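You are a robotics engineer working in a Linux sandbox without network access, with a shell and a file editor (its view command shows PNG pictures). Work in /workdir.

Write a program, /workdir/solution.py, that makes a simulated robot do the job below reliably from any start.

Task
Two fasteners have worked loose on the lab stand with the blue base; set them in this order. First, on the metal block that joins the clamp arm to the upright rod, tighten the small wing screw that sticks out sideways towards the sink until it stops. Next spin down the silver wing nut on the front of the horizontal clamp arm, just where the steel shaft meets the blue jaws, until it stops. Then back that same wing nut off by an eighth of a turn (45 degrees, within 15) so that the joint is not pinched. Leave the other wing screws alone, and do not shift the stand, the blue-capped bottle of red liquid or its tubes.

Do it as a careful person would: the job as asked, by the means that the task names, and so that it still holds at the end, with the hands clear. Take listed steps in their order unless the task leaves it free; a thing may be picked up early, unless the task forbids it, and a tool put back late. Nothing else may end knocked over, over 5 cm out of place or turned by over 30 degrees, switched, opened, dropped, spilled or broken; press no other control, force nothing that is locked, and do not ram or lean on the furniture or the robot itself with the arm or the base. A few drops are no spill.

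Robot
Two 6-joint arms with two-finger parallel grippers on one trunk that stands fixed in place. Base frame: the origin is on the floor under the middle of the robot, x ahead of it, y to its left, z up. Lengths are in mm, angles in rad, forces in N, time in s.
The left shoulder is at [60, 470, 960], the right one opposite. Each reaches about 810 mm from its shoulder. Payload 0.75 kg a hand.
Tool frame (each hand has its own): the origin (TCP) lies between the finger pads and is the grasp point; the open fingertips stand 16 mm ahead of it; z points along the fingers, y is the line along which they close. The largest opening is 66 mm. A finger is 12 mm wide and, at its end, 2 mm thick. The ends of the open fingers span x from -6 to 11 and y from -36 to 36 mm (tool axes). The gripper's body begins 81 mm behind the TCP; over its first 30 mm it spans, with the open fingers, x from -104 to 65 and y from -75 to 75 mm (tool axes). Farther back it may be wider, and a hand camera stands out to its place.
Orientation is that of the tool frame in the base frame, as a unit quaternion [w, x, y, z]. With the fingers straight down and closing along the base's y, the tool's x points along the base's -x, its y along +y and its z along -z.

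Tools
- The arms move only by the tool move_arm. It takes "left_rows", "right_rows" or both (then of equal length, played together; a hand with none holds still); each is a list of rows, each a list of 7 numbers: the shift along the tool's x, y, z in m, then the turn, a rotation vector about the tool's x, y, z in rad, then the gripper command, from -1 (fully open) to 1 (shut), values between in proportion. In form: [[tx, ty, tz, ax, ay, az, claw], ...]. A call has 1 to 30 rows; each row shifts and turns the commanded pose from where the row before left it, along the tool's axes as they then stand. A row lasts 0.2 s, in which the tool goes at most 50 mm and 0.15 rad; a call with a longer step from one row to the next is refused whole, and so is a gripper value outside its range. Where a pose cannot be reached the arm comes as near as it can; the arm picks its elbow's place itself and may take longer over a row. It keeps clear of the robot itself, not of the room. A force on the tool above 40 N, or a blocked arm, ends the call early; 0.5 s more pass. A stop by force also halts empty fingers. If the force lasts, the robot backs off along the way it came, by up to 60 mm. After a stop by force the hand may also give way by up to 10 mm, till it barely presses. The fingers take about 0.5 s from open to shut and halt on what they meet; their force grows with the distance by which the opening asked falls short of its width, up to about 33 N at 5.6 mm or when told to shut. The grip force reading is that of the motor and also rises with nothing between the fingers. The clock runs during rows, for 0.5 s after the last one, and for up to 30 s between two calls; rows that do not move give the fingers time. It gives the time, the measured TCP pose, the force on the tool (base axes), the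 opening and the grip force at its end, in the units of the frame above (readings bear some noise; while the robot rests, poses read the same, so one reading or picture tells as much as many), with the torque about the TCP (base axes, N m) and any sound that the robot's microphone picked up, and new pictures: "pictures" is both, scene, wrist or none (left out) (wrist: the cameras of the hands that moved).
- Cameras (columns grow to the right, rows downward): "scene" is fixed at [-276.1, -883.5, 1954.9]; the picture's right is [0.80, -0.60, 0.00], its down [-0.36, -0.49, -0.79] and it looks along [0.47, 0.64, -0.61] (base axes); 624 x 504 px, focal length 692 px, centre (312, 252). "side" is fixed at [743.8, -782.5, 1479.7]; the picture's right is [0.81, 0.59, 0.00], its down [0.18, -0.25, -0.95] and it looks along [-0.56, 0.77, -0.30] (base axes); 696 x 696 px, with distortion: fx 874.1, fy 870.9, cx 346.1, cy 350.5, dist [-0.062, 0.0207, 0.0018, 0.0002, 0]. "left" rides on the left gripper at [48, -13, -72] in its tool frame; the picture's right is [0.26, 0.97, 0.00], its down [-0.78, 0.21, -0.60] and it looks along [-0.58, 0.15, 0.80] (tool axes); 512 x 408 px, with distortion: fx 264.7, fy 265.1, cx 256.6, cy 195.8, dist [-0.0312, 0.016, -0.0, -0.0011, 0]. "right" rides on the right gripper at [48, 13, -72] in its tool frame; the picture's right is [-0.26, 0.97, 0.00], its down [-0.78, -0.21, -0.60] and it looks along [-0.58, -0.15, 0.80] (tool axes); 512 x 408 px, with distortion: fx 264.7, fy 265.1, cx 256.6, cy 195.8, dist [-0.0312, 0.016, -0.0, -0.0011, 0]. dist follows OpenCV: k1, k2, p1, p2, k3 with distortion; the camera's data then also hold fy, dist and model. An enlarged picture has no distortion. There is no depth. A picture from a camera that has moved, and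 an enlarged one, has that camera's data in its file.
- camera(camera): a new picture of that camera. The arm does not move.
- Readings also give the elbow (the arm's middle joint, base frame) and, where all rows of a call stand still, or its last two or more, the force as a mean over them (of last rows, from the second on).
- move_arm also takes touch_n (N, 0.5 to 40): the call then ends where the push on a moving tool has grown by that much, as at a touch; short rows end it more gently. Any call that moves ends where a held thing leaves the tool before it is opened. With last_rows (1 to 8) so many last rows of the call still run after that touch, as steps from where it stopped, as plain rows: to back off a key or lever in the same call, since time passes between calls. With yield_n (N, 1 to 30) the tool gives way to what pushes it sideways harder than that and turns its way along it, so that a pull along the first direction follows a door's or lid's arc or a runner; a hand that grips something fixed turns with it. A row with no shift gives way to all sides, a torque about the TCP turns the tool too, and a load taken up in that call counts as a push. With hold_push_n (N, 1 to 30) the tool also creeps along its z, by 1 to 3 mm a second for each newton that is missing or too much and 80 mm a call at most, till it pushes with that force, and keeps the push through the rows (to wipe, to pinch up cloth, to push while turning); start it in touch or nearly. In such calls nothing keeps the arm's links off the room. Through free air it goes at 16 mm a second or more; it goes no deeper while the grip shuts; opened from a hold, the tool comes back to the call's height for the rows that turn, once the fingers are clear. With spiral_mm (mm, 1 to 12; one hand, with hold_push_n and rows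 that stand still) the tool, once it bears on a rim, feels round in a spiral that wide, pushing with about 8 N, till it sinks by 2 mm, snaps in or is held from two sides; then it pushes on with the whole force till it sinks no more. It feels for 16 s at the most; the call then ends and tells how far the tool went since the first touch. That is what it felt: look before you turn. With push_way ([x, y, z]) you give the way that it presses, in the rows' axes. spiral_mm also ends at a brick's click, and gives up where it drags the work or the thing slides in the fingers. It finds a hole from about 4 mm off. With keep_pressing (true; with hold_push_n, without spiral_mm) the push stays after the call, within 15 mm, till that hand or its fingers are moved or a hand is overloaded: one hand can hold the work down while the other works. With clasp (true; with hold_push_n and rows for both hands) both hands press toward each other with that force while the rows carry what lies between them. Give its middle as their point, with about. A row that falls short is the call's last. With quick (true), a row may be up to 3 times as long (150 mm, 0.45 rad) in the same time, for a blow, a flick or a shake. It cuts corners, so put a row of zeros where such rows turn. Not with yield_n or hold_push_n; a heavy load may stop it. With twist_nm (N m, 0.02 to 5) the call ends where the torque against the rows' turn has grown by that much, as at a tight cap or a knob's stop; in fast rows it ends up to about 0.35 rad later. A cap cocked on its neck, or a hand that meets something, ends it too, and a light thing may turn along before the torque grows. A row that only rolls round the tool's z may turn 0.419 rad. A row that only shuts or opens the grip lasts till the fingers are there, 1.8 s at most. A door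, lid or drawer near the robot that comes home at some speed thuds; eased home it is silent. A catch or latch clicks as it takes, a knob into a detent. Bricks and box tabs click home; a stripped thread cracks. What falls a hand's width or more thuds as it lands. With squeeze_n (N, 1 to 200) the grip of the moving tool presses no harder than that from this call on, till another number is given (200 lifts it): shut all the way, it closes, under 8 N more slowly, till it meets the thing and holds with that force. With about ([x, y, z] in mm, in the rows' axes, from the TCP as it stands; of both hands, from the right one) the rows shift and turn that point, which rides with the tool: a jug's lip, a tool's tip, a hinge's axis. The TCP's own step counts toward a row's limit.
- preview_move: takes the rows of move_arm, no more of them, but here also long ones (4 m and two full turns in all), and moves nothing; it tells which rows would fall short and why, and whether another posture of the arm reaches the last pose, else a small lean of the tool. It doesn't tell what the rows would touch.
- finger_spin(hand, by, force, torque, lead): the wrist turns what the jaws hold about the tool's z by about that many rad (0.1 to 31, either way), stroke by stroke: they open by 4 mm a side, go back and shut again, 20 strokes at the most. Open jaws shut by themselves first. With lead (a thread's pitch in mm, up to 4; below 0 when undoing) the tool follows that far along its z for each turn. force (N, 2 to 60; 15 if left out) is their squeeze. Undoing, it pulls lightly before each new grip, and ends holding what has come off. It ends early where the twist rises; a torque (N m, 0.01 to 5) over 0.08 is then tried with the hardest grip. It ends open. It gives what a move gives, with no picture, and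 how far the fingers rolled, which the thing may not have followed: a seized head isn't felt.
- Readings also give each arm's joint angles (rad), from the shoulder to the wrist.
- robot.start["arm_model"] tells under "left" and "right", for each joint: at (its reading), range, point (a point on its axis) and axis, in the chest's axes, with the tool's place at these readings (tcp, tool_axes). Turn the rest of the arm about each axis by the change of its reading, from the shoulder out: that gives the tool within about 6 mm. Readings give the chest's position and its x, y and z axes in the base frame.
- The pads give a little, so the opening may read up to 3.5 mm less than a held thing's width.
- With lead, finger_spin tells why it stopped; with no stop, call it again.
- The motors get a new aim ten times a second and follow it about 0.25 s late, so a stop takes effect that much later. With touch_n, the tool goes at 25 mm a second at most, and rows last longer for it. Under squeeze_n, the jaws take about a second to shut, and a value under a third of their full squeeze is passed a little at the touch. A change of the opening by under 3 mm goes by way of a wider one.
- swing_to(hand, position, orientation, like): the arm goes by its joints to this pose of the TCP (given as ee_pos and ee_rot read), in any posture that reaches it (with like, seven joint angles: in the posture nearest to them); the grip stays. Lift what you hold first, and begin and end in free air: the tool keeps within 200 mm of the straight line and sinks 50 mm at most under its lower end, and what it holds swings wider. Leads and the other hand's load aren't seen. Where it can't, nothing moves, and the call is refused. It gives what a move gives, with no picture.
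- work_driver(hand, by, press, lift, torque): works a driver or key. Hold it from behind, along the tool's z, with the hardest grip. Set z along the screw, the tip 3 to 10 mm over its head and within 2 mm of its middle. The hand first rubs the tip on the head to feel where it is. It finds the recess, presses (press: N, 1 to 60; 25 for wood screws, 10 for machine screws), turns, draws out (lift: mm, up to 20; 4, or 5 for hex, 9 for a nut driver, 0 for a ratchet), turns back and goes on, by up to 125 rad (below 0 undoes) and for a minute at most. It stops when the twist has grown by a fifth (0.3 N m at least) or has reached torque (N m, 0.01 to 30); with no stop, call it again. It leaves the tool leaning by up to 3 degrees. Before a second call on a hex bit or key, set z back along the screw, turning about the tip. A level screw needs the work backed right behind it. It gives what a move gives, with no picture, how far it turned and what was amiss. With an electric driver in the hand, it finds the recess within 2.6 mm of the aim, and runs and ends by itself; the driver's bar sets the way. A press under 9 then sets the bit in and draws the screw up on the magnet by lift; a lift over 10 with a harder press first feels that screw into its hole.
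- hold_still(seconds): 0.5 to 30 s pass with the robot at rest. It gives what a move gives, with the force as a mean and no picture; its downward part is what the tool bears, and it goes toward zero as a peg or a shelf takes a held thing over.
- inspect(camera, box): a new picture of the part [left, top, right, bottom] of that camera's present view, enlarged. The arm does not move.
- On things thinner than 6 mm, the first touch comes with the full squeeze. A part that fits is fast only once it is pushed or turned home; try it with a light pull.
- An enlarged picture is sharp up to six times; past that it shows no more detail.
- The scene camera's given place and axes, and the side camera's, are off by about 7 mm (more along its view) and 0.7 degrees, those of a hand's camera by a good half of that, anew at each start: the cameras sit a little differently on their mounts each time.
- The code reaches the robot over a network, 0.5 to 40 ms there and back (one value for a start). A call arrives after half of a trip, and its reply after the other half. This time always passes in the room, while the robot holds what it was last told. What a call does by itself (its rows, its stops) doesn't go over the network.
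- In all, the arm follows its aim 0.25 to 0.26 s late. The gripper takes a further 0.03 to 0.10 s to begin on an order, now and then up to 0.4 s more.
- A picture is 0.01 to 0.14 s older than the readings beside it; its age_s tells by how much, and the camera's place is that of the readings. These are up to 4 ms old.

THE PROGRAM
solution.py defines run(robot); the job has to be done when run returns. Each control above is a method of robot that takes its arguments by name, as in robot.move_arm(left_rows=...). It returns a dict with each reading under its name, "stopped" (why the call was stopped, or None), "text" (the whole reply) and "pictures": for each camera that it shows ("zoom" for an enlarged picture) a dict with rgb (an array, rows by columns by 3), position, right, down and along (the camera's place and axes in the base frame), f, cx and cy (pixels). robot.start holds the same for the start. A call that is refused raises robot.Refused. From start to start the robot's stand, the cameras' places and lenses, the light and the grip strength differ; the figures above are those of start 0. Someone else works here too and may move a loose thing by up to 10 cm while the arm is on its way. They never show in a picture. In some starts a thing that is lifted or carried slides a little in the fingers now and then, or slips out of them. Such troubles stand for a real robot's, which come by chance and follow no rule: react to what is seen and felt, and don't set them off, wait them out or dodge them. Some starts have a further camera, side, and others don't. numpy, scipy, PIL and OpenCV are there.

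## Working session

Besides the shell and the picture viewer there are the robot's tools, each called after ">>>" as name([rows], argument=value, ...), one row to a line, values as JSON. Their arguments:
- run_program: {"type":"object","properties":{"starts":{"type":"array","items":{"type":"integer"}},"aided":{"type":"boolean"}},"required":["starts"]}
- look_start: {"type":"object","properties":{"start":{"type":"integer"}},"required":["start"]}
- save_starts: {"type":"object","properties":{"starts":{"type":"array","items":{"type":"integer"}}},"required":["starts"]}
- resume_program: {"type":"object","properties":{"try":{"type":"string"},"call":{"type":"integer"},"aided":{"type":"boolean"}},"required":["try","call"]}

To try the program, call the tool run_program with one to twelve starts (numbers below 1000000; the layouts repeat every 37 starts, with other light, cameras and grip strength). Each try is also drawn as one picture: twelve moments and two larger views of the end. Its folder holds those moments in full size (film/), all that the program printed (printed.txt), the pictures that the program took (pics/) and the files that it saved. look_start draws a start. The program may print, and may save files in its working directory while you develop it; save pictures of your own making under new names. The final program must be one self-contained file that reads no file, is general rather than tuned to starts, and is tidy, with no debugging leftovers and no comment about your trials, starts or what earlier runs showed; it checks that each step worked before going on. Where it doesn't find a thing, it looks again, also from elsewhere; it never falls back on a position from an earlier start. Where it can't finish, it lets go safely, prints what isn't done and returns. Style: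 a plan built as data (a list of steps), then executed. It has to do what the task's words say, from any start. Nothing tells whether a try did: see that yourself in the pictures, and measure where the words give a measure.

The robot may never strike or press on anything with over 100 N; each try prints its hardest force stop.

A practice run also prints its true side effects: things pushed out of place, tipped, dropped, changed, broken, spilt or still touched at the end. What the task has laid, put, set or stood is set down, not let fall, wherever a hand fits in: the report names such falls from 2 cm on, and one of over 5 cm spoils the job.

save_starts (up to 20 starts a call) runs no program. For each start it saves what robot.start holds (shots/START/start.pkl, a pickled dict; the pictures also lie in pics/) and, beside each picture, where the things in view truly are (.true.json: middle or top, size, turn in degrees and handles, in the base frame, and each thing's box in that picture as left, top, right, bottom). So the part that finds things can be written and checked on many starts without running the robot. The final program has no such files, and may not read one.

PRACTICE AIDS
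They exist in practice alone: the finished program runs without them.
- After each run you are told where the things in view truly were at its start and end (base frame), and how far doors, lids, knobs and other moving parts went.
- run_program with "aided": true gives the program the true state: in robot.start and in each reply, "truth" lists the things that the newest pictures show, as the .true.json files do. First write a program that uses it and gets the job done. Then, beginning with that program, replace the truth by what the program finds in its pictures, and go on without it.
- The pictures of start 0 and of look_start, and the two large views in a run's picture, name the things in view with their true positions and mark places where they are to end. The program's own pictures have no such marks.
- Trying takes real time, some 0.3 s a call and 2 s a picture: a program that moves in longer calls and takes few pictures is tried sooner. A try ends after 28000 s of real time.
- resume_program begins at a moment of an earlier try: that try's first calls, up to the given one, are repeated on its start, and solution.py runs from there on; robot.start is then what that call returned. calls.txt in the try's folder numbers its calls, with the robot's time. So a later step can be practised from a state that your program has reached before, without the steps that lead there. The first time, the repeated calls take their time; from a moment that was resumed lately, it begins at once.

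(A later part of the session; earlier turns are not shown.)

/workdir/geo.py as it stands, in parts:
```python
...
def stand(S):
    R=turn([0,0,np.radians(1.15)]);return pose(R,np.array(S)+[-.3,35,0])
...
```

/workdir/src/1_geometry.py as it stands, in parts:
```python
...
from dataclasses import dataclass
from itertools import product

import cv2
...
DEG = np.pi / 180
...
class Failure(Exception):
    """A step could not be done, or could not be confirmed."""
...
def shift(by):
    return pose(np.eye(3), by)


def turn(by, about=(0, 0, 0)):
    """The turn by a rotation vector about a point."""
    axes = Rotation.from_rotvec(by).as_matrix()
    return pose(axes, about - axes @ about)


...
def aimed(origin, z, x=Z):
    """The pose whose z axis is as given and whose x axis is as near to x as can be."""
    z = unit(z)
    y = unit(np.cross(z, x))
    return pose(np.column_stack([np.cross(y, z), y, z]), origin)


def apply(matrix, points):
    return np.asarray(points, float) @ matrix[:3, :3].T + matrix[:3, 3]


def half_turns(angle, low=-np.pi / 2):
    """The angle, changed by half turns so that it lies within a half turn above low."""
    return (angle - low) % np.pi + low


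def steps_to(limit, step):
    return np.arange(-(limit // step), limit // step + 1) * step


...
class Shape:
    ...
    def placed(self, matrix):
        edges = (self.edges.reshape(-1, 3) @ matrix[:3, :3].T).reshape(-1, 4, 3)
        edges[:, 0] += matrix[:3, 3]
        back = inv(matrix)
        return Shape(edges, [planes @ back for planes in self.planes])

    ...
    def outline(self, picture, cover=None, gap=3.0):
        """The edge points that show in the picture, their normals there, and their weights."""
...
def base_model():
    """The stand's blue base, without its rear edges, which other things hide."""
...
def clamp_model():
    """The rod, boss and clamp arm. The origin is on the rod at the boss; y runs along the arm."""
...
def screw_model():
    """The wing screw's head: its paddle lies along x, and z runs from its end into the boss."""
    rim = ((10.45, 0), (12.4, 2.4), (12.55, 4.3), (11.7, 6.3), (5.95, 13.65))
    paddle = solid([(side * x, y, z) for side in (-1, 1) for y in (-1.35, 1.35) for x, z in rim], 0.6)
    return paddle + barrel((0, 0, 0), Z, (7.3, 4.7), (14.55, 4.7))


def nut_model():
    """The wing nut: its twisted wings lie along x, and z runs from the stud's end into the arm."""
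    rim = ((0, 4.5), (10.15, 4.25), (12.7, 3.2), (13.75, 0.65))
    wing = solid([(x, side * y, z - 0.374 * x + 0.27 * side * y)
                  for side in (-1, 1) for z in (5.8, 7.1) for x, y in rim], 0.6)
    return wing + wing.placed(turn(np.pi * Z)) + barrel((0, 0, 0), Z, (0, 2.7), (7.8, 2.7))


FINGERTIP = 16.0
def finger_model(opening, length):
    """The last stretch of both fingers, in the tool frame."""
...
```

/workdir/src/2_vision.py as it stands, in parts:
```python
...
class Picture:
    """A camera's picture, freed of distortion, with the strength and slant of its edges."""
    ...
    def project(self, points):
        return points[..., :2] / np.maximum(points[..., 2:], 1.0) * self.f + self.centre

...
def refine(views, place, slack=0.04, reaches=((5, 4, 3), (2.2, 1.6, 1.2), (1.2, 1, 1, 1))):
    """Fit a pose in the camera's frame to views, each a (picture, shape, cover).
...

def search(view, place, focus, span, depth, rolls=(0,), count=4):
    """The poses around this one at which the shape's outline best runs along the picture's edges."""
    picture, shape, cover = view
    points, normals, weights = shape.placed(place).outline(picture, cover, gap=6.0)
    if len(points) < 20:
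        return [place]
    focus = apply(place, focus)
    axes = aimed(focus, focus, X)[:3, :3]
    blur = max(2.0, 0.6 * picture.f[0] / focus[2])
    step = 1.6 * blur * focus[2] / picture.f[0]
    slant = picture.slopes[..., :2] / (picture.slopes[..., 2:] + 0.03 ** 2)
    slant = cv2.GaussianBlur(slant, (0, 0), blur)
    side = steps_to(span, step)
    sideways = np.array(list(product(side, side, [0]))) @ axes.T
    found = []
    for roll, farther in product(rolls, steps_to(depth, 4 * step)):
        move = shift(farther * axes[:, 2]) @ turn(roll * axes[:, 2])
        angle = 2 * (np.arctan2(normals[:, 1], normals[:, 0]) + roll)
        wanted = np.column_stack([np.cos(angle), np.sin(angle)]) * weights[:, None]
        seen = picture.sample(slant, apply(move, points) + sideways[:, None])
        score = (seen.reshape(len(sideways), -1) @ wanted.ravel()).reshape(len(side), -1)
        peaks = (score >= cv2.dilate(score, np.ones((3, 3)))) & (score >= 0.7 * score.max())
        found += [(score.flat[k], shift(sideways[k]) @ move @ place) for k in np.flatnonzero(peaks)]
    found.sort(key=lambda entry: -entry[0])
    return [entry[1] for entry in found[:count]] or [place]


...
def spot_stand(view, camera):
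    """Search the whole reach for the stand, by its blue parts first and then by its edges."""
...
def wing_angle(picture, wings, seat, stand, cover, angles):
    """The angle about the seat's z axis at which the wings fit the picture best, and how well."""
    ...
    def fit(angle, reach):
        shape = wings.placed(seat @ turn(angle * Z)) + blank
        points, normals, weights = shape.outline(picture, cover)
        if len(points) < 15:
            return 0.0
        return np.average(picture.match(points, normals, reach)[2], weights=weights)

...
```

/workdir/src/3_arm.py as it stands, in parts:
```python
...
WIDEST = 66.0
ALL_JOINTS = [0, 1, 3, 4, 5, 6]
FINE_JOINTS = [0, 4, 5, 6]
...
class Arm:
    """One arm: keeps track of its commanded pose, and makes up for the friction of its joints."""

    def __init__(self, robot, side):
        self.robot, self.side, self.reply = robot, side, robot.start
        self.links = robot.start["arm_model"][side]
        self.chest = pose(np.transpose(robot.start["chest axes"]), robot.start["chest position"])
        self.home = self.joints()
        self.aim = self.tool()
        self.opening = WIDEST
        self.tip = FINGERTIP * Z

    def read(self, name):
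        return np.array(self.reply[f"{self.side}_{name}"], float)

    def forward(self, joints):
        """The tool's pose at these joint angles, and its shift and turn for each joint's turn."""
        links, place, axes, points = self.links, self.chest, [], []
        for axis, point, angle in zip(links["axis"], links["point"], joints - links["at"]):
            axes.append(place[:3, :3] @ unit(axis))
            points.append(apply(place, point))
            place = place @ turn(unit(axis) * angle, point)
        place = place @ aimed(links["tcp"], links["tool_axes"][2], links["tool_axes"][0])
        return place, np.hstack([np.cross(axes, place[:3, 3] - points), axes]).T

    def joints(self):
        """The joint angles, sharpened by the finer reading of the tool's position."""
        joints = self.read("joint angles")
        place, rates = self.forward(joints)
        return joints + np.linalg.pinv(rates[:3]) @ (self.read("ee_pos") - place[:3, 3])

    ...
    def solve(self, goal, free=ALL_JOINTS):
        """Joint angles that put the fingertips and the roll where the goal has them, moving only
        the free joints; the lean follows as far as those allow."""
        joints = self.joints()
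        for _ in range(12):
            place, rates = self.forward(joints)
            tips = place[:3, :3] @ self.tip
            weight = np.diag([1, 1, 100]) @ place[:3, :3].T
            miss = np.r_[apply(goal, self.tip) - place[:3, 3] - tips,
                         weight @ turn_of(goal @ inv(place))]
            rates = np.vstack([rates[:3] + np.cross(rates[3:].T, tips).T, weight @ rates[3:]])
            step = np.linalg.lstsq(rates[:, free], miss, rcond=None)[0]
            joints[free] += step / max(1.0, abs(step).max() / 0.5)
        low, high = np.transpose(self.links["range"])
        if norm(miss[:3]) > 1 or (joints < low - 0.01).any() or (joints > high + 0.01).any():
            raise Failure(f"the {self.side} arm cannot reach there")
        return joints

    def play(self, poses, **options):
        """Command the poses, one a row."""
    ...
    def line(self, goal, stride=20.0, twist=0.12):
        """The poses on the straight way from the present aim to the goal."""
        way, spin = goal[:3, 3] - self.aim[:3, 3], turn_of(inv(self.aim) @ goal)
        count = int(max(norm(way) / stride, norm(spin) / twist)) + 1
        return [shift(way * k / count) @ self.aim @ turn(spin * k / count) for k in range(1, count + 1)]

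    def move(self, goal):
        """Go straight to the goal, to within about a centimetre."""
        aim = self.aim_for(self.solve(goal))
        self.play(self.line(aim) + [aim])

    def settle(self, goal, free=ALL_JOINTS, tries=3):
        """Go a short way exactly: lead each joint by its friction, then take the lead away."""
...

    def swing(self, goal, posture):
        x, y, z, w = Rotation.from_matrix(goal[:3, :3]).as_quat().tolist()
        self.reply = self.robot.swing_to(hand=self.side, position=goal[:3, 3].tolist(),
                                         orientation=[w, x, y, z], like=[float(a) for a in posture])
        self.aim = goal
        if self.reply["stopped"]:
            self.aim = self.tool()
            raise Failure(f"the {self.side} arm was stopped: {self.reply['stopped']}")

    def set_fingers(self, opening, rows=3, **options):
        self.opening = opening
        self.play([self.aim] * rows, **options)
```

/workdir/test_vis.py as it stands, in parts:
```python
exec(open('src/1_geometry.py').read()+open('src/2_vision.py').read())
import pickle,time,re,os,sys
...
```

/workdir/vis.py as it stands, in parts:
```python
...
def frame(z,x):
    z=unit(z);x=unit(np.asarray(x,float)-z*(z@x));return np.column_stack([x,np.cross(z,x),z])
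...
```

```bash
cd /workdir && python3 - <<'E'
import cv2,numpy as np
ims=[]
for f in ['011_start5/look07','011_start5/look11','011_start5/look20','010_start5/look18','010_start5/look24','010_start5/look25']:
    im=cv2.imread('runs/'+f+'.png')[:,512:];im=im[84:324,136:376];ims.append(cv2.resize(im,(480,480),interpolation=cv2.INTER_CUBIC))
cv2.imwrite('v/m.png',np.vstack([np.hstack(ims[:3]),np.hstack(ims[3:])]))
E
```

```text
(no output)
```

View /workdir/v/m.png

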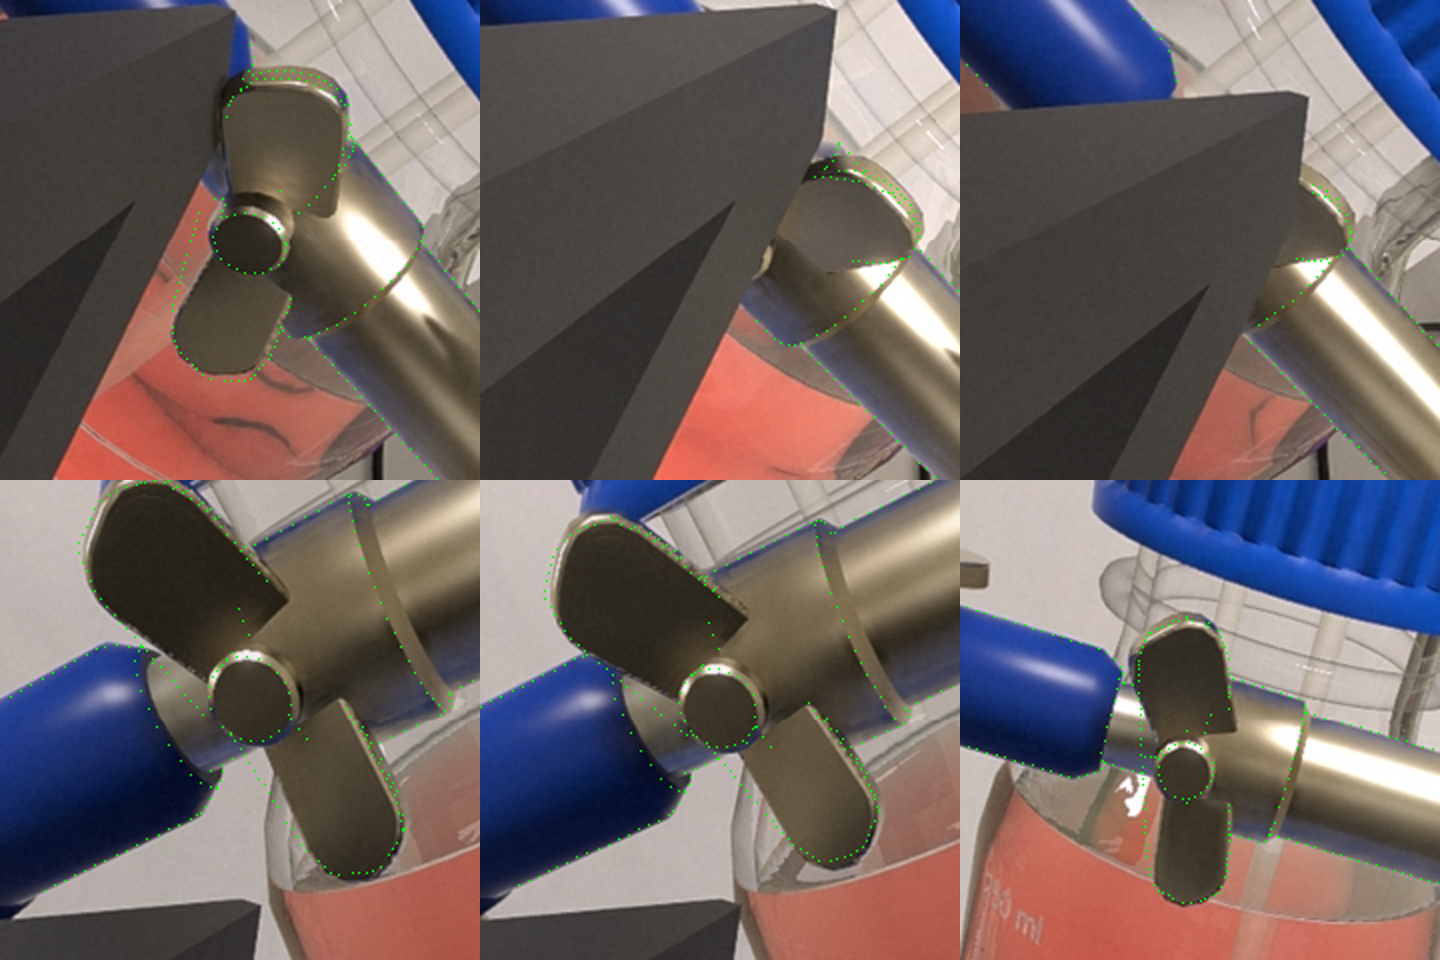

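```bash
cd /workdir && cp src/4_hand.py old_4_hand.py && python3 - <<'E'
p='src/1_geometry.py';s=open(p).read()
s=s.replace('''def nut_model():
    """The wing nut: its twisted wings lie along x, and z runs from the stud's end into the arm."""
    rim = ((0, 4.5), (10.15, 4.25), (12.7, 3.2), (13.75, 0.65))
''','''NUT_RIM = ((0, 4.5), (10.15, 4.25), (12.7, 3.2), (13.75, 0.65))


def nut_model():
    """The wing nut: its twisted wings lie along x, and z runs from the stud's end into the arm."""
''').replace("for z in (5.8, 7.1) for x, y in rim]","for z in (5.8, 7.1) for x, y in NUT_RIM]")
open(p,'w').write(s)
E
cat > src/4_hand.py <<'E'
# ---------------------------------------------------------------- a hand that steers by its camera

GOOD_FIT = 0.33


@dataclass
class Fastener:
    """A wing screw or nut, and how a hand comes at it.

    The seat is its frame on the stand: z runs into the thread and x points up. Angles and rolls
    are about that z, so they grow clockwise as the hand sees them, which is the way to tighten.
    """
    name: str
    seat: np.ndarray
    wings: Shape
    side: str
    opening: float
    tip: tuple
    posture: tuple
    viewpoints: list


class Hand(Arm):
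    """An arm that keeps the stand and one fastener in sight."""

    def __init__(self, robot, fastener):
        super().__init__(robot, fastener.side, fastener.tip)
        self.part = fastener
        self.clamp = clamp_model()
        self.whole = self.clamp + base_model()
        self.viewpoints = cycle(fastener.viewpoints)
        self.viewpoint = None  # where the hand came from, for as long as it is near the stand
        self.mount = None      # the tool's pose in the camera's frame
        self.stand = None      # the stand's pose, in terms of this arm's readings
        self.angle = 0.0       # the angle of the wings
        self.tight = None      # the angle at which they stopped

    def photo(self):
        return Picture(self.robot.camera(camera=self.side)["pictures"][self.side])

    def close_up(self, wide, point):
        size = 0.4 * wide.size
        corner = np.clip(wide.project(point) - size / 2, 0, wide.size - size)
        box = np.r_[corner, corner + size].astype(int).tolist()
        return Picture(self.robot.inspect(camera=self.side, box=box)["pictures"]["zoom"])

    def cover(self):
        """The fingers, as they stand in the camera's way."""
        return finger_model(self.width(), 78).placed(self.mount)

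    def calibrate(self):
        """Find how the camera sits on the hand from where it sees the fingertips."""
        self.set_fingers(WIDEST)
        wide = self.photo()
        views = [(wide, finger_model(self.width(), 40), None)]
        guesses = search(views[0], inv(wide.place) @ self.tool(), FINGERTIP * Z, 14, 26)
        mount, _ = best_fit(views, guesses, 0.003)
        for opening in (44.0, 12.0):
            self.set_fingers(opening)
            picture = self.close_up(wide, apply(mount, 10 * Z))
            views.append((picture, finger_model(self.width(), 40), None))
        self.set_fingers(WIDEST)
        mount, quality = refine(views, mount, 0.005)
        if quality < 0.5:
            raise Failure(f"the {self.side} camera does not make out the fingertips")
        self.mount = mount

    def survey(self):
        """Find the stand without knowing where it is."""
        camera = self.tool() @ inv(self.mount)
        place, quality = spot_stand((self.photo(), self.whole, self.cover()), camera)
        if quality < GOOD_FIT:
            raise Failure("the stand with the blue base was not found")
        self.stand = camera @ place

    def track(self, pictures, shape, span):
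        """Find the stand again, within span of where it is expected; gives its pose in the camera."""
        camera, cover = self.tool() @ inv(self.mount), self.cover()
        views, place = [(picture, shape, cover) for picture in pictures], inv(camera) @ self.stand
        guesses = search(views[-1], place, self.part.seat[:3, 3], span, span)
        place, quality = best_fit(views, [place] + guesses, 0.02)
        if quality < GOOD_FIT:
            raise Failure("the stand went out of sight")
        self.stand = camera @ place
        return place

    def look(self, span=4.0, sweep=12 * DEG):
        """From near by, find the stand again, and the wings within sweep of their last angle."""
        part, wide = self.part, self.photo()
        expected = self.mount @ inv(self.tool()) @ self.stand @ part.seat
        close = self.close_up(wide, expected[:3, 3])
        place = self.track([wide, close], self.clamp, span)
        angle, quality = wing_angle(close, part.wings, place @ part.seat, self.clamp.placed(place),
                                    self.cover(), self.angle + steps_to(sweep, 3.9 * DEG))
        if quality < GOOD_FIT:
            raise Failure(f"the wings of the {part.name} were not made out")
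        self.angle = angle

    def at(self, point, roll):
        """The tool's pose with its working tip at a point of the seat's frame."""
        return self.stand @ self.part.seat @ shift(point) @ turn(roll * Z) @ shift(-self.tip)

    def placing(self):
        """Where the working tip is in the seat's frame, and the tool's roll."""
        tool = inv(self.stand @ self.part.seat) @ self.tool()
        return apply(tool, self.tip), np.pi / 2 + np.arctan2(-tool[0, 0], tool[1, 0])

    def hover(self, point, roll):
        """Go roughly to a point in free air, taking a long roll in two parts."""
        here, rolled = self.placing()
        if abs(roll - rolled) > 150 * DEG:
            self.move(self.at((here + point) / 2, (rolled + roll) / 2))
        self.move(self.at(point, roll))

    def steer(self, point, roll, within, free=FINE_JOINTS):
        """Bring the working tip to a point, looking after each move until it is there."""
        for _ in range(5):
            self.settle(self.at(point, roll), free)
            self.look(max(4.0, within))
            if abs(self.placing()[0] - point).max() < within:
                return
        raise Failure(f"the fingers could not be placed at the {self.part.name}")

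    def approach(self):
        """Unless the hand is there already, find the stand from a new viewpoint and go up to it."""
        if self.viewpoint is not None:
            return
        viewpoint = next(self.viewpoints)
        try:
            if self.mount is None:
                self.calibrate()
        finally:
            self.swing(viewpoint, self.part.posture)
        self.survey()
        self.viewpoint = viewpoint
        self.hover((20, 0, -120), 0)
        self.track([self.photo()], self.whole, 25)
        self.hover((0, 0, -45), 0)
        self.look(15, 90 * DEG)

    def enter(self, point, roll, within, middle=(0, 0)):
        """Put the working tip in at a point, with the arm set for work around the middle."""
        self.opening = self.part.opening
        self.hover((*middle, -30), roll)
        self.look(10)
        self.steer((*middle, -10), roll, 7.0, ALL_JOINTS)
        self.steer((*point[:2], -2.5), roll, 1.5)
        self.steer(point, roll, within)

    def back_out(self):
        """Open the fingers and draw them straight back, clear of the fastener."""
        point, roll = self.placing()
        if point[2] > -8:
            self.set_fingers(self.part.opening)
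            self.settle(self.at((*point[:2], -12), roll), FINE_JOINTS, 1)
        if point[2] > -25:
            self.hover((*point[:2], -30), roll)

    def let_go(self):
        """Leave the stand by the way that the hand came."""
        if self.viewpoint is not None:
            self.back_out()
            self.hover((0, 0, -60), 0)
            self.opening = WIDEST
            self.hover((60, 0, -140), 0)
            self.move(self.viewpoint)
            self.viewpoint = None

    def go_home(self):
        self.let_go()
        self.swing(self.forward(self.home)[0], self.home)
        if abs(self.joints() - self.home).max() > 0.2:
            raise Failure(f"the {self.side} arm did not get back")


E
cat > src/5_task.py <<'E'
# ---------------------------------------------------------------- the wing screw

STROKES = 12
SQUEEZE = 15.0
PINCH_DEPTH = 5.3
LAST_ROLL = 225 * DEG


def twist_stroke(hand):
    """Pinch the screw's paddle and roll clockwise; tells whether the screw has stopped.

    The light pinch limits the torque: a paddle that turns no further prises the fingers apart.
    """
    roll = half_turns(hand.angle, 0.0)
    hand.enter((0, 0, PINCH_DEPTH), roll, 1.0)
    hand.set_fingers(0.0, 6, squeeze_n=SQUEEZE)
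    pinched, first, rolled = hand.width(), hand.angle, 0.0
    if not 1.0 < pinched < 5.0:
        raise Failure("the fingers missed the screw's paddle")
    while roll + rolled < LAST_ROLL and hand.width() < pinched + 2.5:
        hand.roll(6 * DEG)
        rolled += 6 * DEG
    prised = hand.width() >= pinched + 2.5
    hand.angle = first + rolled - 10 * DEG
    hand.look(sweep=25 * DEG)
    behind = first + rolled - hand.angle
    hand.back_out()
    return prised and behind > 7 * DEG


# ---------------------------------------------------------------- the wing nut

PUSH_DEPTH = {1: 3.5, -1: 5.3}
FIRST_WING, LAST_WING = -145 * DEG, 40 * DEG
PRESSES = (1.5, 2.5, 3.5)


def beside(wing, way, gap):
    """The point and roll at which the fingertip stands a gap behind a wing that is to go that way.

    The wing's angle counts in that way, from the top for clockwise (1) and else from the bottom.
    The roll keeps the idle finger clear of the clamp arm.
    """
    roll = np.clip(wing, -45 * DEG, -10 * DEG)
    slant = roll - wing
    along, across = np.outer((np.cos(slant), np.sin(slant)), np.linspace(-5, 5, 21))
    out = 10.0 - along[-1] * np.tanh(3 * np.sin(slant - 25 * DEG))
    edge = np.interp(out + along, *zip(*NUT_RIM), right=-np.inf)
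    x, y, _ = apply(turn(wing * Z), (out, -(edge + across).max() - 1.2 - gap, 0))
    return np.array([way * x, y, PUSH_DEPTH[way]]), way * roll


def push_stroke(hand, goal=np.inf):
    """Push a wing of the nut round towards the goal angle; tells whether the nut has stopped.

    The wings lie too flat on the steel sleeve to be pinched, so one fingertip works them on the
    open side. It is aimed only a few mm into the wing, which is too little to shift the stand.
    """
    way = 1 if goal > hand.angle else -1
    wing = half_turns(way * hand.angle, FIRST_WING)
    zero, stalls = way * hand.angle - wing, 0
    hand.enter(*beside(wing, way, 2.0), 1.5, beside(wing / 2, way, 0.0)[0][:2])
    wing = reached = way * hand.angle - zero
    while stalls < len(PRESSES) and wing < LAST_WING and way * (goal - hand.angle) > 4 * DEG:
        ahead = min(14 * DEG, 0.8 * way * (goal - hand.angle))
        hand.settle(hand.at(*beside(wing + ahead, way, -PRESSES[stalls])), FINE_JOINTS, 1)
        hand.angle += way * ahead
        hand.look(sweep=25 * DEG)
        wing = way * hand.angle - zero
        reached, stalls = (wing, 0) if wing > reached + 4 * DEG else (reached, stalls + 1)
    off = hand.placing()[0] - beside(wing, way, 0.0)[0]
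    hand.settle(hand.at(*beside(wing, way, 2.5)), FINE_JOINTS, 1)
    hand.back_out()
    if stalls == len(PRESSES) and (norm(off[:2]) > 3.0 or off[2] < -1.5):
        raise Failure("the fingertip did not bear on the nut's wing")
    return stalls == len(PRESSES)


# ---------------------------------------------------------------- the job

ATTEMPTS = 4


def tighten(hand, stroke):
    """Turn the fastener, stroke by stroke, until it stops and stays there when it is let go."""
    hand.approach()
    for _ in range(STROKES):
        stopped = stroke(hand)
        held_at = hand.angle
        hand.look(10, 25 * DEG)
        if stopped and hand.angle > held_at - 5 * DEG:
            hand.tight = held_at
            return
    raise Failure(f"the {hand.part.name} keeps turning")


def back_off(hand, by):
    """Turn the nut back from its stop, and measure the turn with the finger clear of it."""
    hand.approach()
    goal = hand.tight - by
    for _ in range(4):
        push_stroke(hand, goal)
        hand.look(10, 25 * DEG)
        if abs(hand.angle - goal) < 8 * DEG:
            print(f"The {hand.part.name} is {(hand.tight - hand.angle) / DEG:.0f} degrees off its stop.")
            return
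    raise Failure(f"the {hand.part.name} is {(hand.tight - hand.angle) / DEG:.0f} degrees off its stop")


@dataclass
class Step:
    text: str
    hand: Hand
    action: Callable
    arguments: tuple = ()


def make_plan(robot):
    right = Hand(robot, Fastener(
        name="wing screw", seat=aimed((0, -40, 0), Y), wings=screw_model(),
        side="right", opening=20.0, tip=(0, 0, FINGERTIP),
        posture=(0.2, -0.6, 0, 2.2, -1.55, -0.9, -1.6),
        viewpoints=[aimed((300, -260, 1220), (0.5, 1, 0)), aimed((340, -290, 1250), (0.35, 1, 0)),
                    aimed((290, -210, 1240), (0.7, 1, 0))]))
    left = Hand(robot, Fastener(
        name="wing nut", seat=aimed((-26.05, 86.6, 0.25), X), wings=nut_model(),
        side="left", opening=50.0, tip=(3.35, -25.75, FINGERTIP),
        posture=(1.6, 0, 0, 1.8, -1.6, 1.55, -1.3),
        viewpoints=[aimed((220, 110, 1200), X), aimed((210, 170, 1230), (1, -0.2, 0)),
                    aimed((230, 50, 1230), (1, 0.1, 0))]))
    return [Step("find the wing screw on the boss head", right, Hand.approach),
            Step("tighten the wing screw until it stops", right, tighten, (twist_stroke,)),
            Step("take the right hand clear", right, Hand.go_home),
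            Step("find the wing nut on the clamp arm", left, Hand.approach),
            Step("spin the wing nut down until it stops", left, tighten, (push_stroke,)),
            Step("back the wing nut off by an eighth of a turn", left, back_off, (45 * DEG,)),
            Step("take the left hand clear", left, Hand.go_home)]


def carry_out(step, troubles):
    """Do a step, letting go and starting it afresh after a trouble; tells whether it is done."""
    for _ in range(ATTEMPTS):
        try:
            step.action(step.hand, *step.arguments)
            return True
        except troubles as trouble:
            print(f"Could not {step.text}: {trouble}.")
        try:
            step.hand.let_go()
        except troubles as trouble:
            print(f"Could not take the {step.hand.side} hand clear: {trouble}.")
            break
    return False


def run(robot):
    plan = make_plan(robot)
    for number, step in enumerate(plan):
        if not carry_out(step, (Failure, robot.Refused)):
            print("Not done: " + "; ".join(rest.text for rest in plan[number:]) + ".")
            return
        print(f"Done: {step.text}.")
E
python3 - <<'E'
p='src/1_geometry.py';s=open(p).read()
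s=s.replace("from itertools import product\n","from itertools import cycle, product\nfrom typing import Callable\n")
open(p,'w').write(s)
p='src/2_vision.py';s=open(p).read()
s=s.replace('''def search(view''','''def best_fit(views, guesses, slack):
    return max((refine(views, guess, slack) for guess in guesses), key=lambda fit: fit[1])


def search(view''')
open(p,'w').write(s)
p='src/3_arm.py';s=open(p).read()
s=s.replace("def __init__(self, robot, side):","def __init__(self, robot, side, tip):").replace("self.tip = FINGERTIP * Z","self.tip = np.array(tip, float)  # the point of the tool that does the work")
s=s.replace('''    def forward(self''','''    def width(self):
        return float(self.read("gripper_width"))

    def forward(self''')
s=s.replace('''    def swing(self''','''    def roll(self, angle):
        goal = self.aim @ turn(angle * Z)
        self.play(self.line(goal, twist=0.06) + [goal])

    def swing(self''')
s=s.replace("Joint angles that put the fingertips and","Joint angles that put the working tip and")
open(p,'w').write(s)
E
cat > dbg.py <<'E'

import pickle,zlib
np.set_printoptions(precision=1,suppress=True,linewidth=200)
_log=open('log.txt','w');_D=[];_S={}
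def _p(*a): print(*a,file=_log,flush=True)
def _overlay(pics,shape,cover,place):
    ims=[]
    for pic in pics:
        im=pic.rgb[:,:,::-1].copy();P,_,_=shape.placed(place).outline(pic,cover,4)
        for p in pic.project(P): im[int(round(p[1])),int(round(p[0]))]=(0,255,0)
        ims.append(cv2.resize(im,(512,408),interpolation=0))
    return np.hstack(ims)
def _wrap(name):
    o=globals()[name]
    def f(*a,**k):
        r=o(*a,**k);_S[name]=(a,r);return r
    globals()[name]=f
for _k in('best_fit','wing_angle','spot_stand','refine'): _wrap(_k)
def _photo(self):
    r=self.robot.camera(camera=self.side);_S['truth']=r.get('truth');return Picture(r['pictures'][self.side])
Hand.photo=_photo
def _force(h):
    T,J=h.forward(h.joints());J=J.copy();J[:3]/=1000
    tau=J.T@np.r_[h.read('ft_force'),h.read('moment')]
    Jt=J[:3]+np.cross(J[3:].T,T[:3,:3]@h.tip/1000).T
    return (h.stand@h.part.seat)[:3,:3].T@np.linalg.solve(Jt[:,[0,4,5]].T,tau[[0,4,5]])
def _look(h,*a,_o=Hand.look,**k):
    _S['wing_angle']=(0,(h.angle,0))
    try: _o(h,*a,**k)
    finally:
        (views,_,_),(place,q)=_S['best_fit'];ang,fit=_S['wing_angle'][1];p,r=h.placing();part=h.part
        tool=inv(h.stand@part.seat)@h.tool();n=len(_D)+1
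        tr=[t['now'] for t in (_S.get('truth') or []) if t['name']==('boss head wing screw' if h.side=='right' else 'clamp shaft wing nut')]
        tr=((180 if h.side=='right' else 205)-tr[0]) if tr else None
        _p(f'{n:02d} t={h.reply["time"]:.0f} q={q:.2f} goal',_S.get('goal'),'tip',p,f'roll {r/DEG:.0f} lean',tool[:2,2]/DEG,f'wing {ang/DEG:.1f} ({fit:.2f})','' if tr is None else f'err {half_turns(ang-tr*DEG)/DEG:.1f}','w',h.width(),'F',_force(h),'seat',(h.stand@part.seat)[:3,3])
        cv2.imwrite(f'look{n:02d}.jpg',_overlay([v[0] for v in views],h.clamp+part.wings.placed(part.seat@turn(ang*Z)),views[0][2],place),[1,92])
        _D.append(dict(side=h.side,place=place,mount=h.mount,w=h.width(),ang=ang,true=tr,q=q,fit=fit,tip=p,roll=r,guess=_S['best_fit'][0][1][0]));pickle.dump(_D,open('looks.pkl','wb'))
Hand.look=_look
def _at(h,point,roll,_o=Hand.at):
    _S['goal']=np.array(point,float);return _o(h,point,roll)
Hand.at=_at
def _survey(h,_o=Hand.survey):
    try: _o(h)
    finally: _p('survey %.2f'%_S['spot_stand'][1][1],None if h.stand is None else h.stand[:3,3])
Hand.survey=_survey
def _cal(h,_o=Hand.calibrate):
    try: _o(h)
    finally: _p('cal %.2f'%_S['refine'][1][1],inv(_S['refine'][1][0])[:3,3])
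Hand.calibrate=_cal
def _track(h,pics,*a,_o=Hand.track):
    try: return _o(h,pics,*a)
    finally:
        if len(pics)==1: _p('mid %.2f'%_S['best_fit'][1][1],h.placing()[0])
Hand.track=_track
def _roll(h,a,_o=Arm.roll):
    _o(h,a);print(f'[{h.width()} {h.read("moment")@h.tool()[:3,2]:.2f}]',end=' ',file=_log)
Arm.roll=_roll
E
cat src/[1-5]*.py dbg.py > solution.py; python3 -c "import runpy;runpy.run_path('solution.py')"; rm -f log.txt
```

```text
(no output)
```

>>> run_program(starts=[5,0], aided=true)

```text
start 5: the program ran to its end; ended at 145 s after 97 calls; force stops 0; side effects: none; picture: runs/012_start5/film.png
truly, at the start (base frame, mm): boss head wing screw middle [449.0, -9.0, 1075.0], turned to 50.0 degrees (shut 0.0, open 180.0); clamp shaft wing nut middle [424.0, 110.0, 1076.0], turned to 100.0 degrees (shut 0.0, open 180.0); green crocodile clip middle [482.0, 297.0, 1131.0], turned -89.0 degrees; pump track shoe middle [434.0, 305.0, 995.0], slid to -0.0 (shut 0.0, open 6.0); flow cell middle [445.0, 253.0, 1086.0], turned -89.0 degrees; tube connector middle [396.0, 371.0, 907.0], turned -53.0 degrees; pump rotor middle [437.0, 306.0, 962.0], turned to -0.0 degrees (shut 0.0, open 360.0); pump speed knob middle [489.0, 283.0, 1041.0], turned to 124.1 degrees (shut 0.0, open 270.0); yellow crocodile clip middle [438.0, 220.0, 1140.0], turned -89.0 degrees; green test lead middle [583.0, 486.0, 1064.0]; sponge middle [450.0, -600.0, 916.0]; peristaltic pump middle [514.0, 330.0, 982.0], turned -73.0 degrees; feed tube middle [369.0, 231.0, 947.0]; tube connector middle [402.0, 172.0, 1069.0], turned 161.0 degrees; return line middle [490.0, 199.0, 1154.0]; clamp jaw middle [456.0, 183.0, 1077.0], turned to 0.0 degrees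 (shut 0.0, open 8.0)
truly, at the end (base frame, mm): boss head wing screw middle [449.0, -9.0, 1075.0], turned to 50.0 degrees (shut 0.0, open 180.0); clamp shaft wing nut middle [424.0, 110.0, 1076.0], turned to 100.0 degrees (shut 0.0, open 180.0); green crocodile clip middle [482.0, 297.0, 1131.0], turned -89.0 degrees; pump track shoe middle [434.0, 305.0, 995.0], slid to -0.0 (shut 0.0, open 6.0); flow cell middle [445.0, 253.0, 1086.0], turned -89.0 degrees; tube connector middle [396.0, 371.0, 907.0], turned -53.0 degrees; pump speed knob middle [489.0, 283.0, 1041.0], turned to 124.1 degrees (shut 0.0, open 270.0); pump rotor middle [437.0, 306.0, 962.0], turned to -0.0 degrees (shut 0.0, open 360.0); yellow crocodile clip middle [438.0, 220.0, 1140.0], turned -89.0 degrees; green test lead middle [583.0, 486.0, 1064.0]; red bottle cap middle [565.0, -210.0, 1040.0], turned -175.0 degrees; peristaltic pump middle [514.0, 330.0, 982.0], turned -73.0 degrees; feed tube middle [369.0, 231.0, 947.0]; tube connector middle [402.0, 172.0, 1069.0], turned 161.0 degrees; return line middle [490.0, 199.0, 1154.0]; clamp jaw middle [456.0, 183.0, 1077.0], turned to 0.0 degrees (shut 0.0, open 8.0)
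truly, parts that move: boss head wing screw turns from 0 (shut) to 180 (open) degrees: 50 at the start, 50 to 50 on the way, 50 at the end; clamp shaft wing nut turns from 0 (shut) to 180 (open) degrees: 100 at the start, 100 to 100 on the way, 100 at the end; pump track shoe slides from 0 (shut) to 6 (open) mm: -0 at the start, -0 to -0 on the way, -0 at the end; pump rotor turns from 0 (shut) to 360 (open) degrees: -0 at the start, -0 to -0 on the way, -0 at the end; pump speed knob turns from 0 (shut) to 270 (open) degrees: 124.1 at the start, 124.1 to 124.1 on the way, 124.1 at the end; clamp jaw turns from 0 (shut) to 8 (open) degrees: 0 at the start, 0 to 0 on the way, 0 at the end; stand clamp slides from 0 (shut) to 250 (open) mm: -56.5 at the start, -56.5 to -56.5 on the way, -56.5 at the end; clamp wing screw turns from 0 (shut) to 360 (open) degrees: 0.2 at the start, 0.2 to 0.2 on the way, 0.2 at the end
Done: find the wing screw on the boss head.
Could not tighten the wing screw until it stops: the wings of the wing screw were not made out.
Could not tighten the wing screw until it stops: the wings of the wing screw were not made out.
Could not tighten the wing screw until it stops: the stand with the blue base was not found.
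Could not tighten the wing screw until it stops: the wings of the wing screw were not made out.
Not done: tighten the wing screw until it stops; take the right hand clear; find the wing nut on the clamp arm; spin the wing nut down until it stops; back the wing nut off by an eighth of a turn; take the left hand clear.

start 0: the program ran to its end; ended at 204 s after 188 calls; force stops 0; side effects: none; picture: runs/012_start0/film.png
truly, at the start (base frame, mm): boss head wing screw middle [449.0, -59.0, 1075.0], turned to 50.0 degrees (shut 0.0, open 180.0); clamp shaft wing nut middle [424.0, 60.0, 1076.0], turned to 100.0 degrees (shut 0.0, open 180.0); green crocodile clip middle [482.0, 247.0, 1131.0], turned -89.0 degrees; pump inlet tube middle [415.0, 327.0, 933.0]; green test lead middle [583.0, 436.0, 1064.0]; pump track shoe middle [434.0, 255.0, 995.0], slid to -0.0 (shut 0.0, open 6.0); tube connector middle [396.0, 321.0, 907.0], turned -53.0 degrees; flow cell middle [445.0, 203.0, 1086.0], turned -89.0 degrees; pump rotor middle [437.0, 256.0, 962.0], turned to -0.0 degrees (shut 0.0, open 360.0); pump speed knob middle [489.0, 233.0, 1041.0], turned to 124.1 degrees (shut 0.0, open 270.0); used beaker middle [550.0, -420.0, 947.0], turned -90.0 degrees; yellow crocodile clip middle [438.0, 170.0, 1140.0], turned -89.0 degrees; sponge middle [450.0, -650.0, 916.0]; peristaltic pump middle [514.0, 280.0, 982.0], turned -73.0 degrees; red bottle cap middle [565.0, -260.0, 1040.0], turned -175.0 degrees; feed tube middle [369.0, 181.0, 947.0]
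truly, at the end (base frame, mm): boss head wing screw middle [449.0, -59.0, 1075.0], turned to -0.0 degrees (shut 0.0, open 180.0); clamp shaft wing nut middle [424.0, 59.0, 1076.0], turned to 37.8 degrees (shut 0.0, open 180.0); green crocodile clip middle [482.0, 247.0, 1131.0], turned -89.0 degrees; green test lead middle [583.0, 436.0, 1064.0]; pump track shoe middle [434.0, 255.0, 995.0], slid to -0.0 (shut 0.0, open 6.0); pump rotor middle [437.0, 256.0, 962.0], turned to 0.0 degrees (shut 0.0, open 360.0); flow cell middle [446.0, 203.0, 1086.0], turned -89.0 degrees; pump speed knob middle [489.0, 233.0, 1041.0], turned to 124.1 degrees (shut 0.0, open 270.0); used beaker middle [550.0, -420.0, 947.0], turned -90.0 degrees; peristaltic pump middle [514.0, 280.0, 982.0], turned -73.0 degrees; yellow crocodile clip middle [438.0, 170.0, 1140.0], turned -89.0 degrees; sponge middle [450.0, -650.0, 916.0]; red bottle cap middle [565.0, -260.0, 1040.0], turned -175.0 degrees; feed tube middle [369.0, 181.0, 947.0]; cell feed line middle [437.0, 178.0, 976.0]; tube connector middle [402.0, 122.0, 1069.0], turned 161.0 degrees
truly, parts that move: boss head wing screw turns from 0 (shut) to 180 (open) degrees: 50 at the start, -0 to 50.1 on the way, -0 at the end; clamp shaft wing nut turns from 0 (shut) to 180 (open) degrees: 100 at the start, -0 to 100 on the way, 37.8 at the end; pump track shoe slides from 0 (shut) to 6 (open) mm: -0 at the start, -0 to -0 on the way, -0 at the end; pump rotor turns from 0 (shut) to 360 (open) degrees: -0 at the start, -0 to -0 on the way, 0 at the end; pump speed knob turns from 0 (shut) to 270 (open) degrees: 124.1 at the start, 124.1 to 124.1 on the way, 124.1 at the end; stand clamp slides from 0 (shut) to 250 (open) mm: -56.5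 at the start, -56.5 to -56.5 on the way, -56.5 at the end; clamp wing screw turns from 0 (shut) to 360 (open) degrees: 0.2 at the start, 0.2 to 0.2 on the way, 0.2 at the end; clamp jaw turns from 0 (shut) to 8 (open) degrees: 0 at the start, 0 to 0 on the way, 0 at the end
Done: find the wing screw on the boss head.
Done: tighten the wing screw until it stops.
Done: take the right hand clear.
Done: find the wing nut on the clamp arm.
Done: spin the wing nut down until it stops.
The wing nut is 43 degrees off its stop.
Done: back the wing nut off by an eighth of a turn.
Done: take the left hand clear.
```

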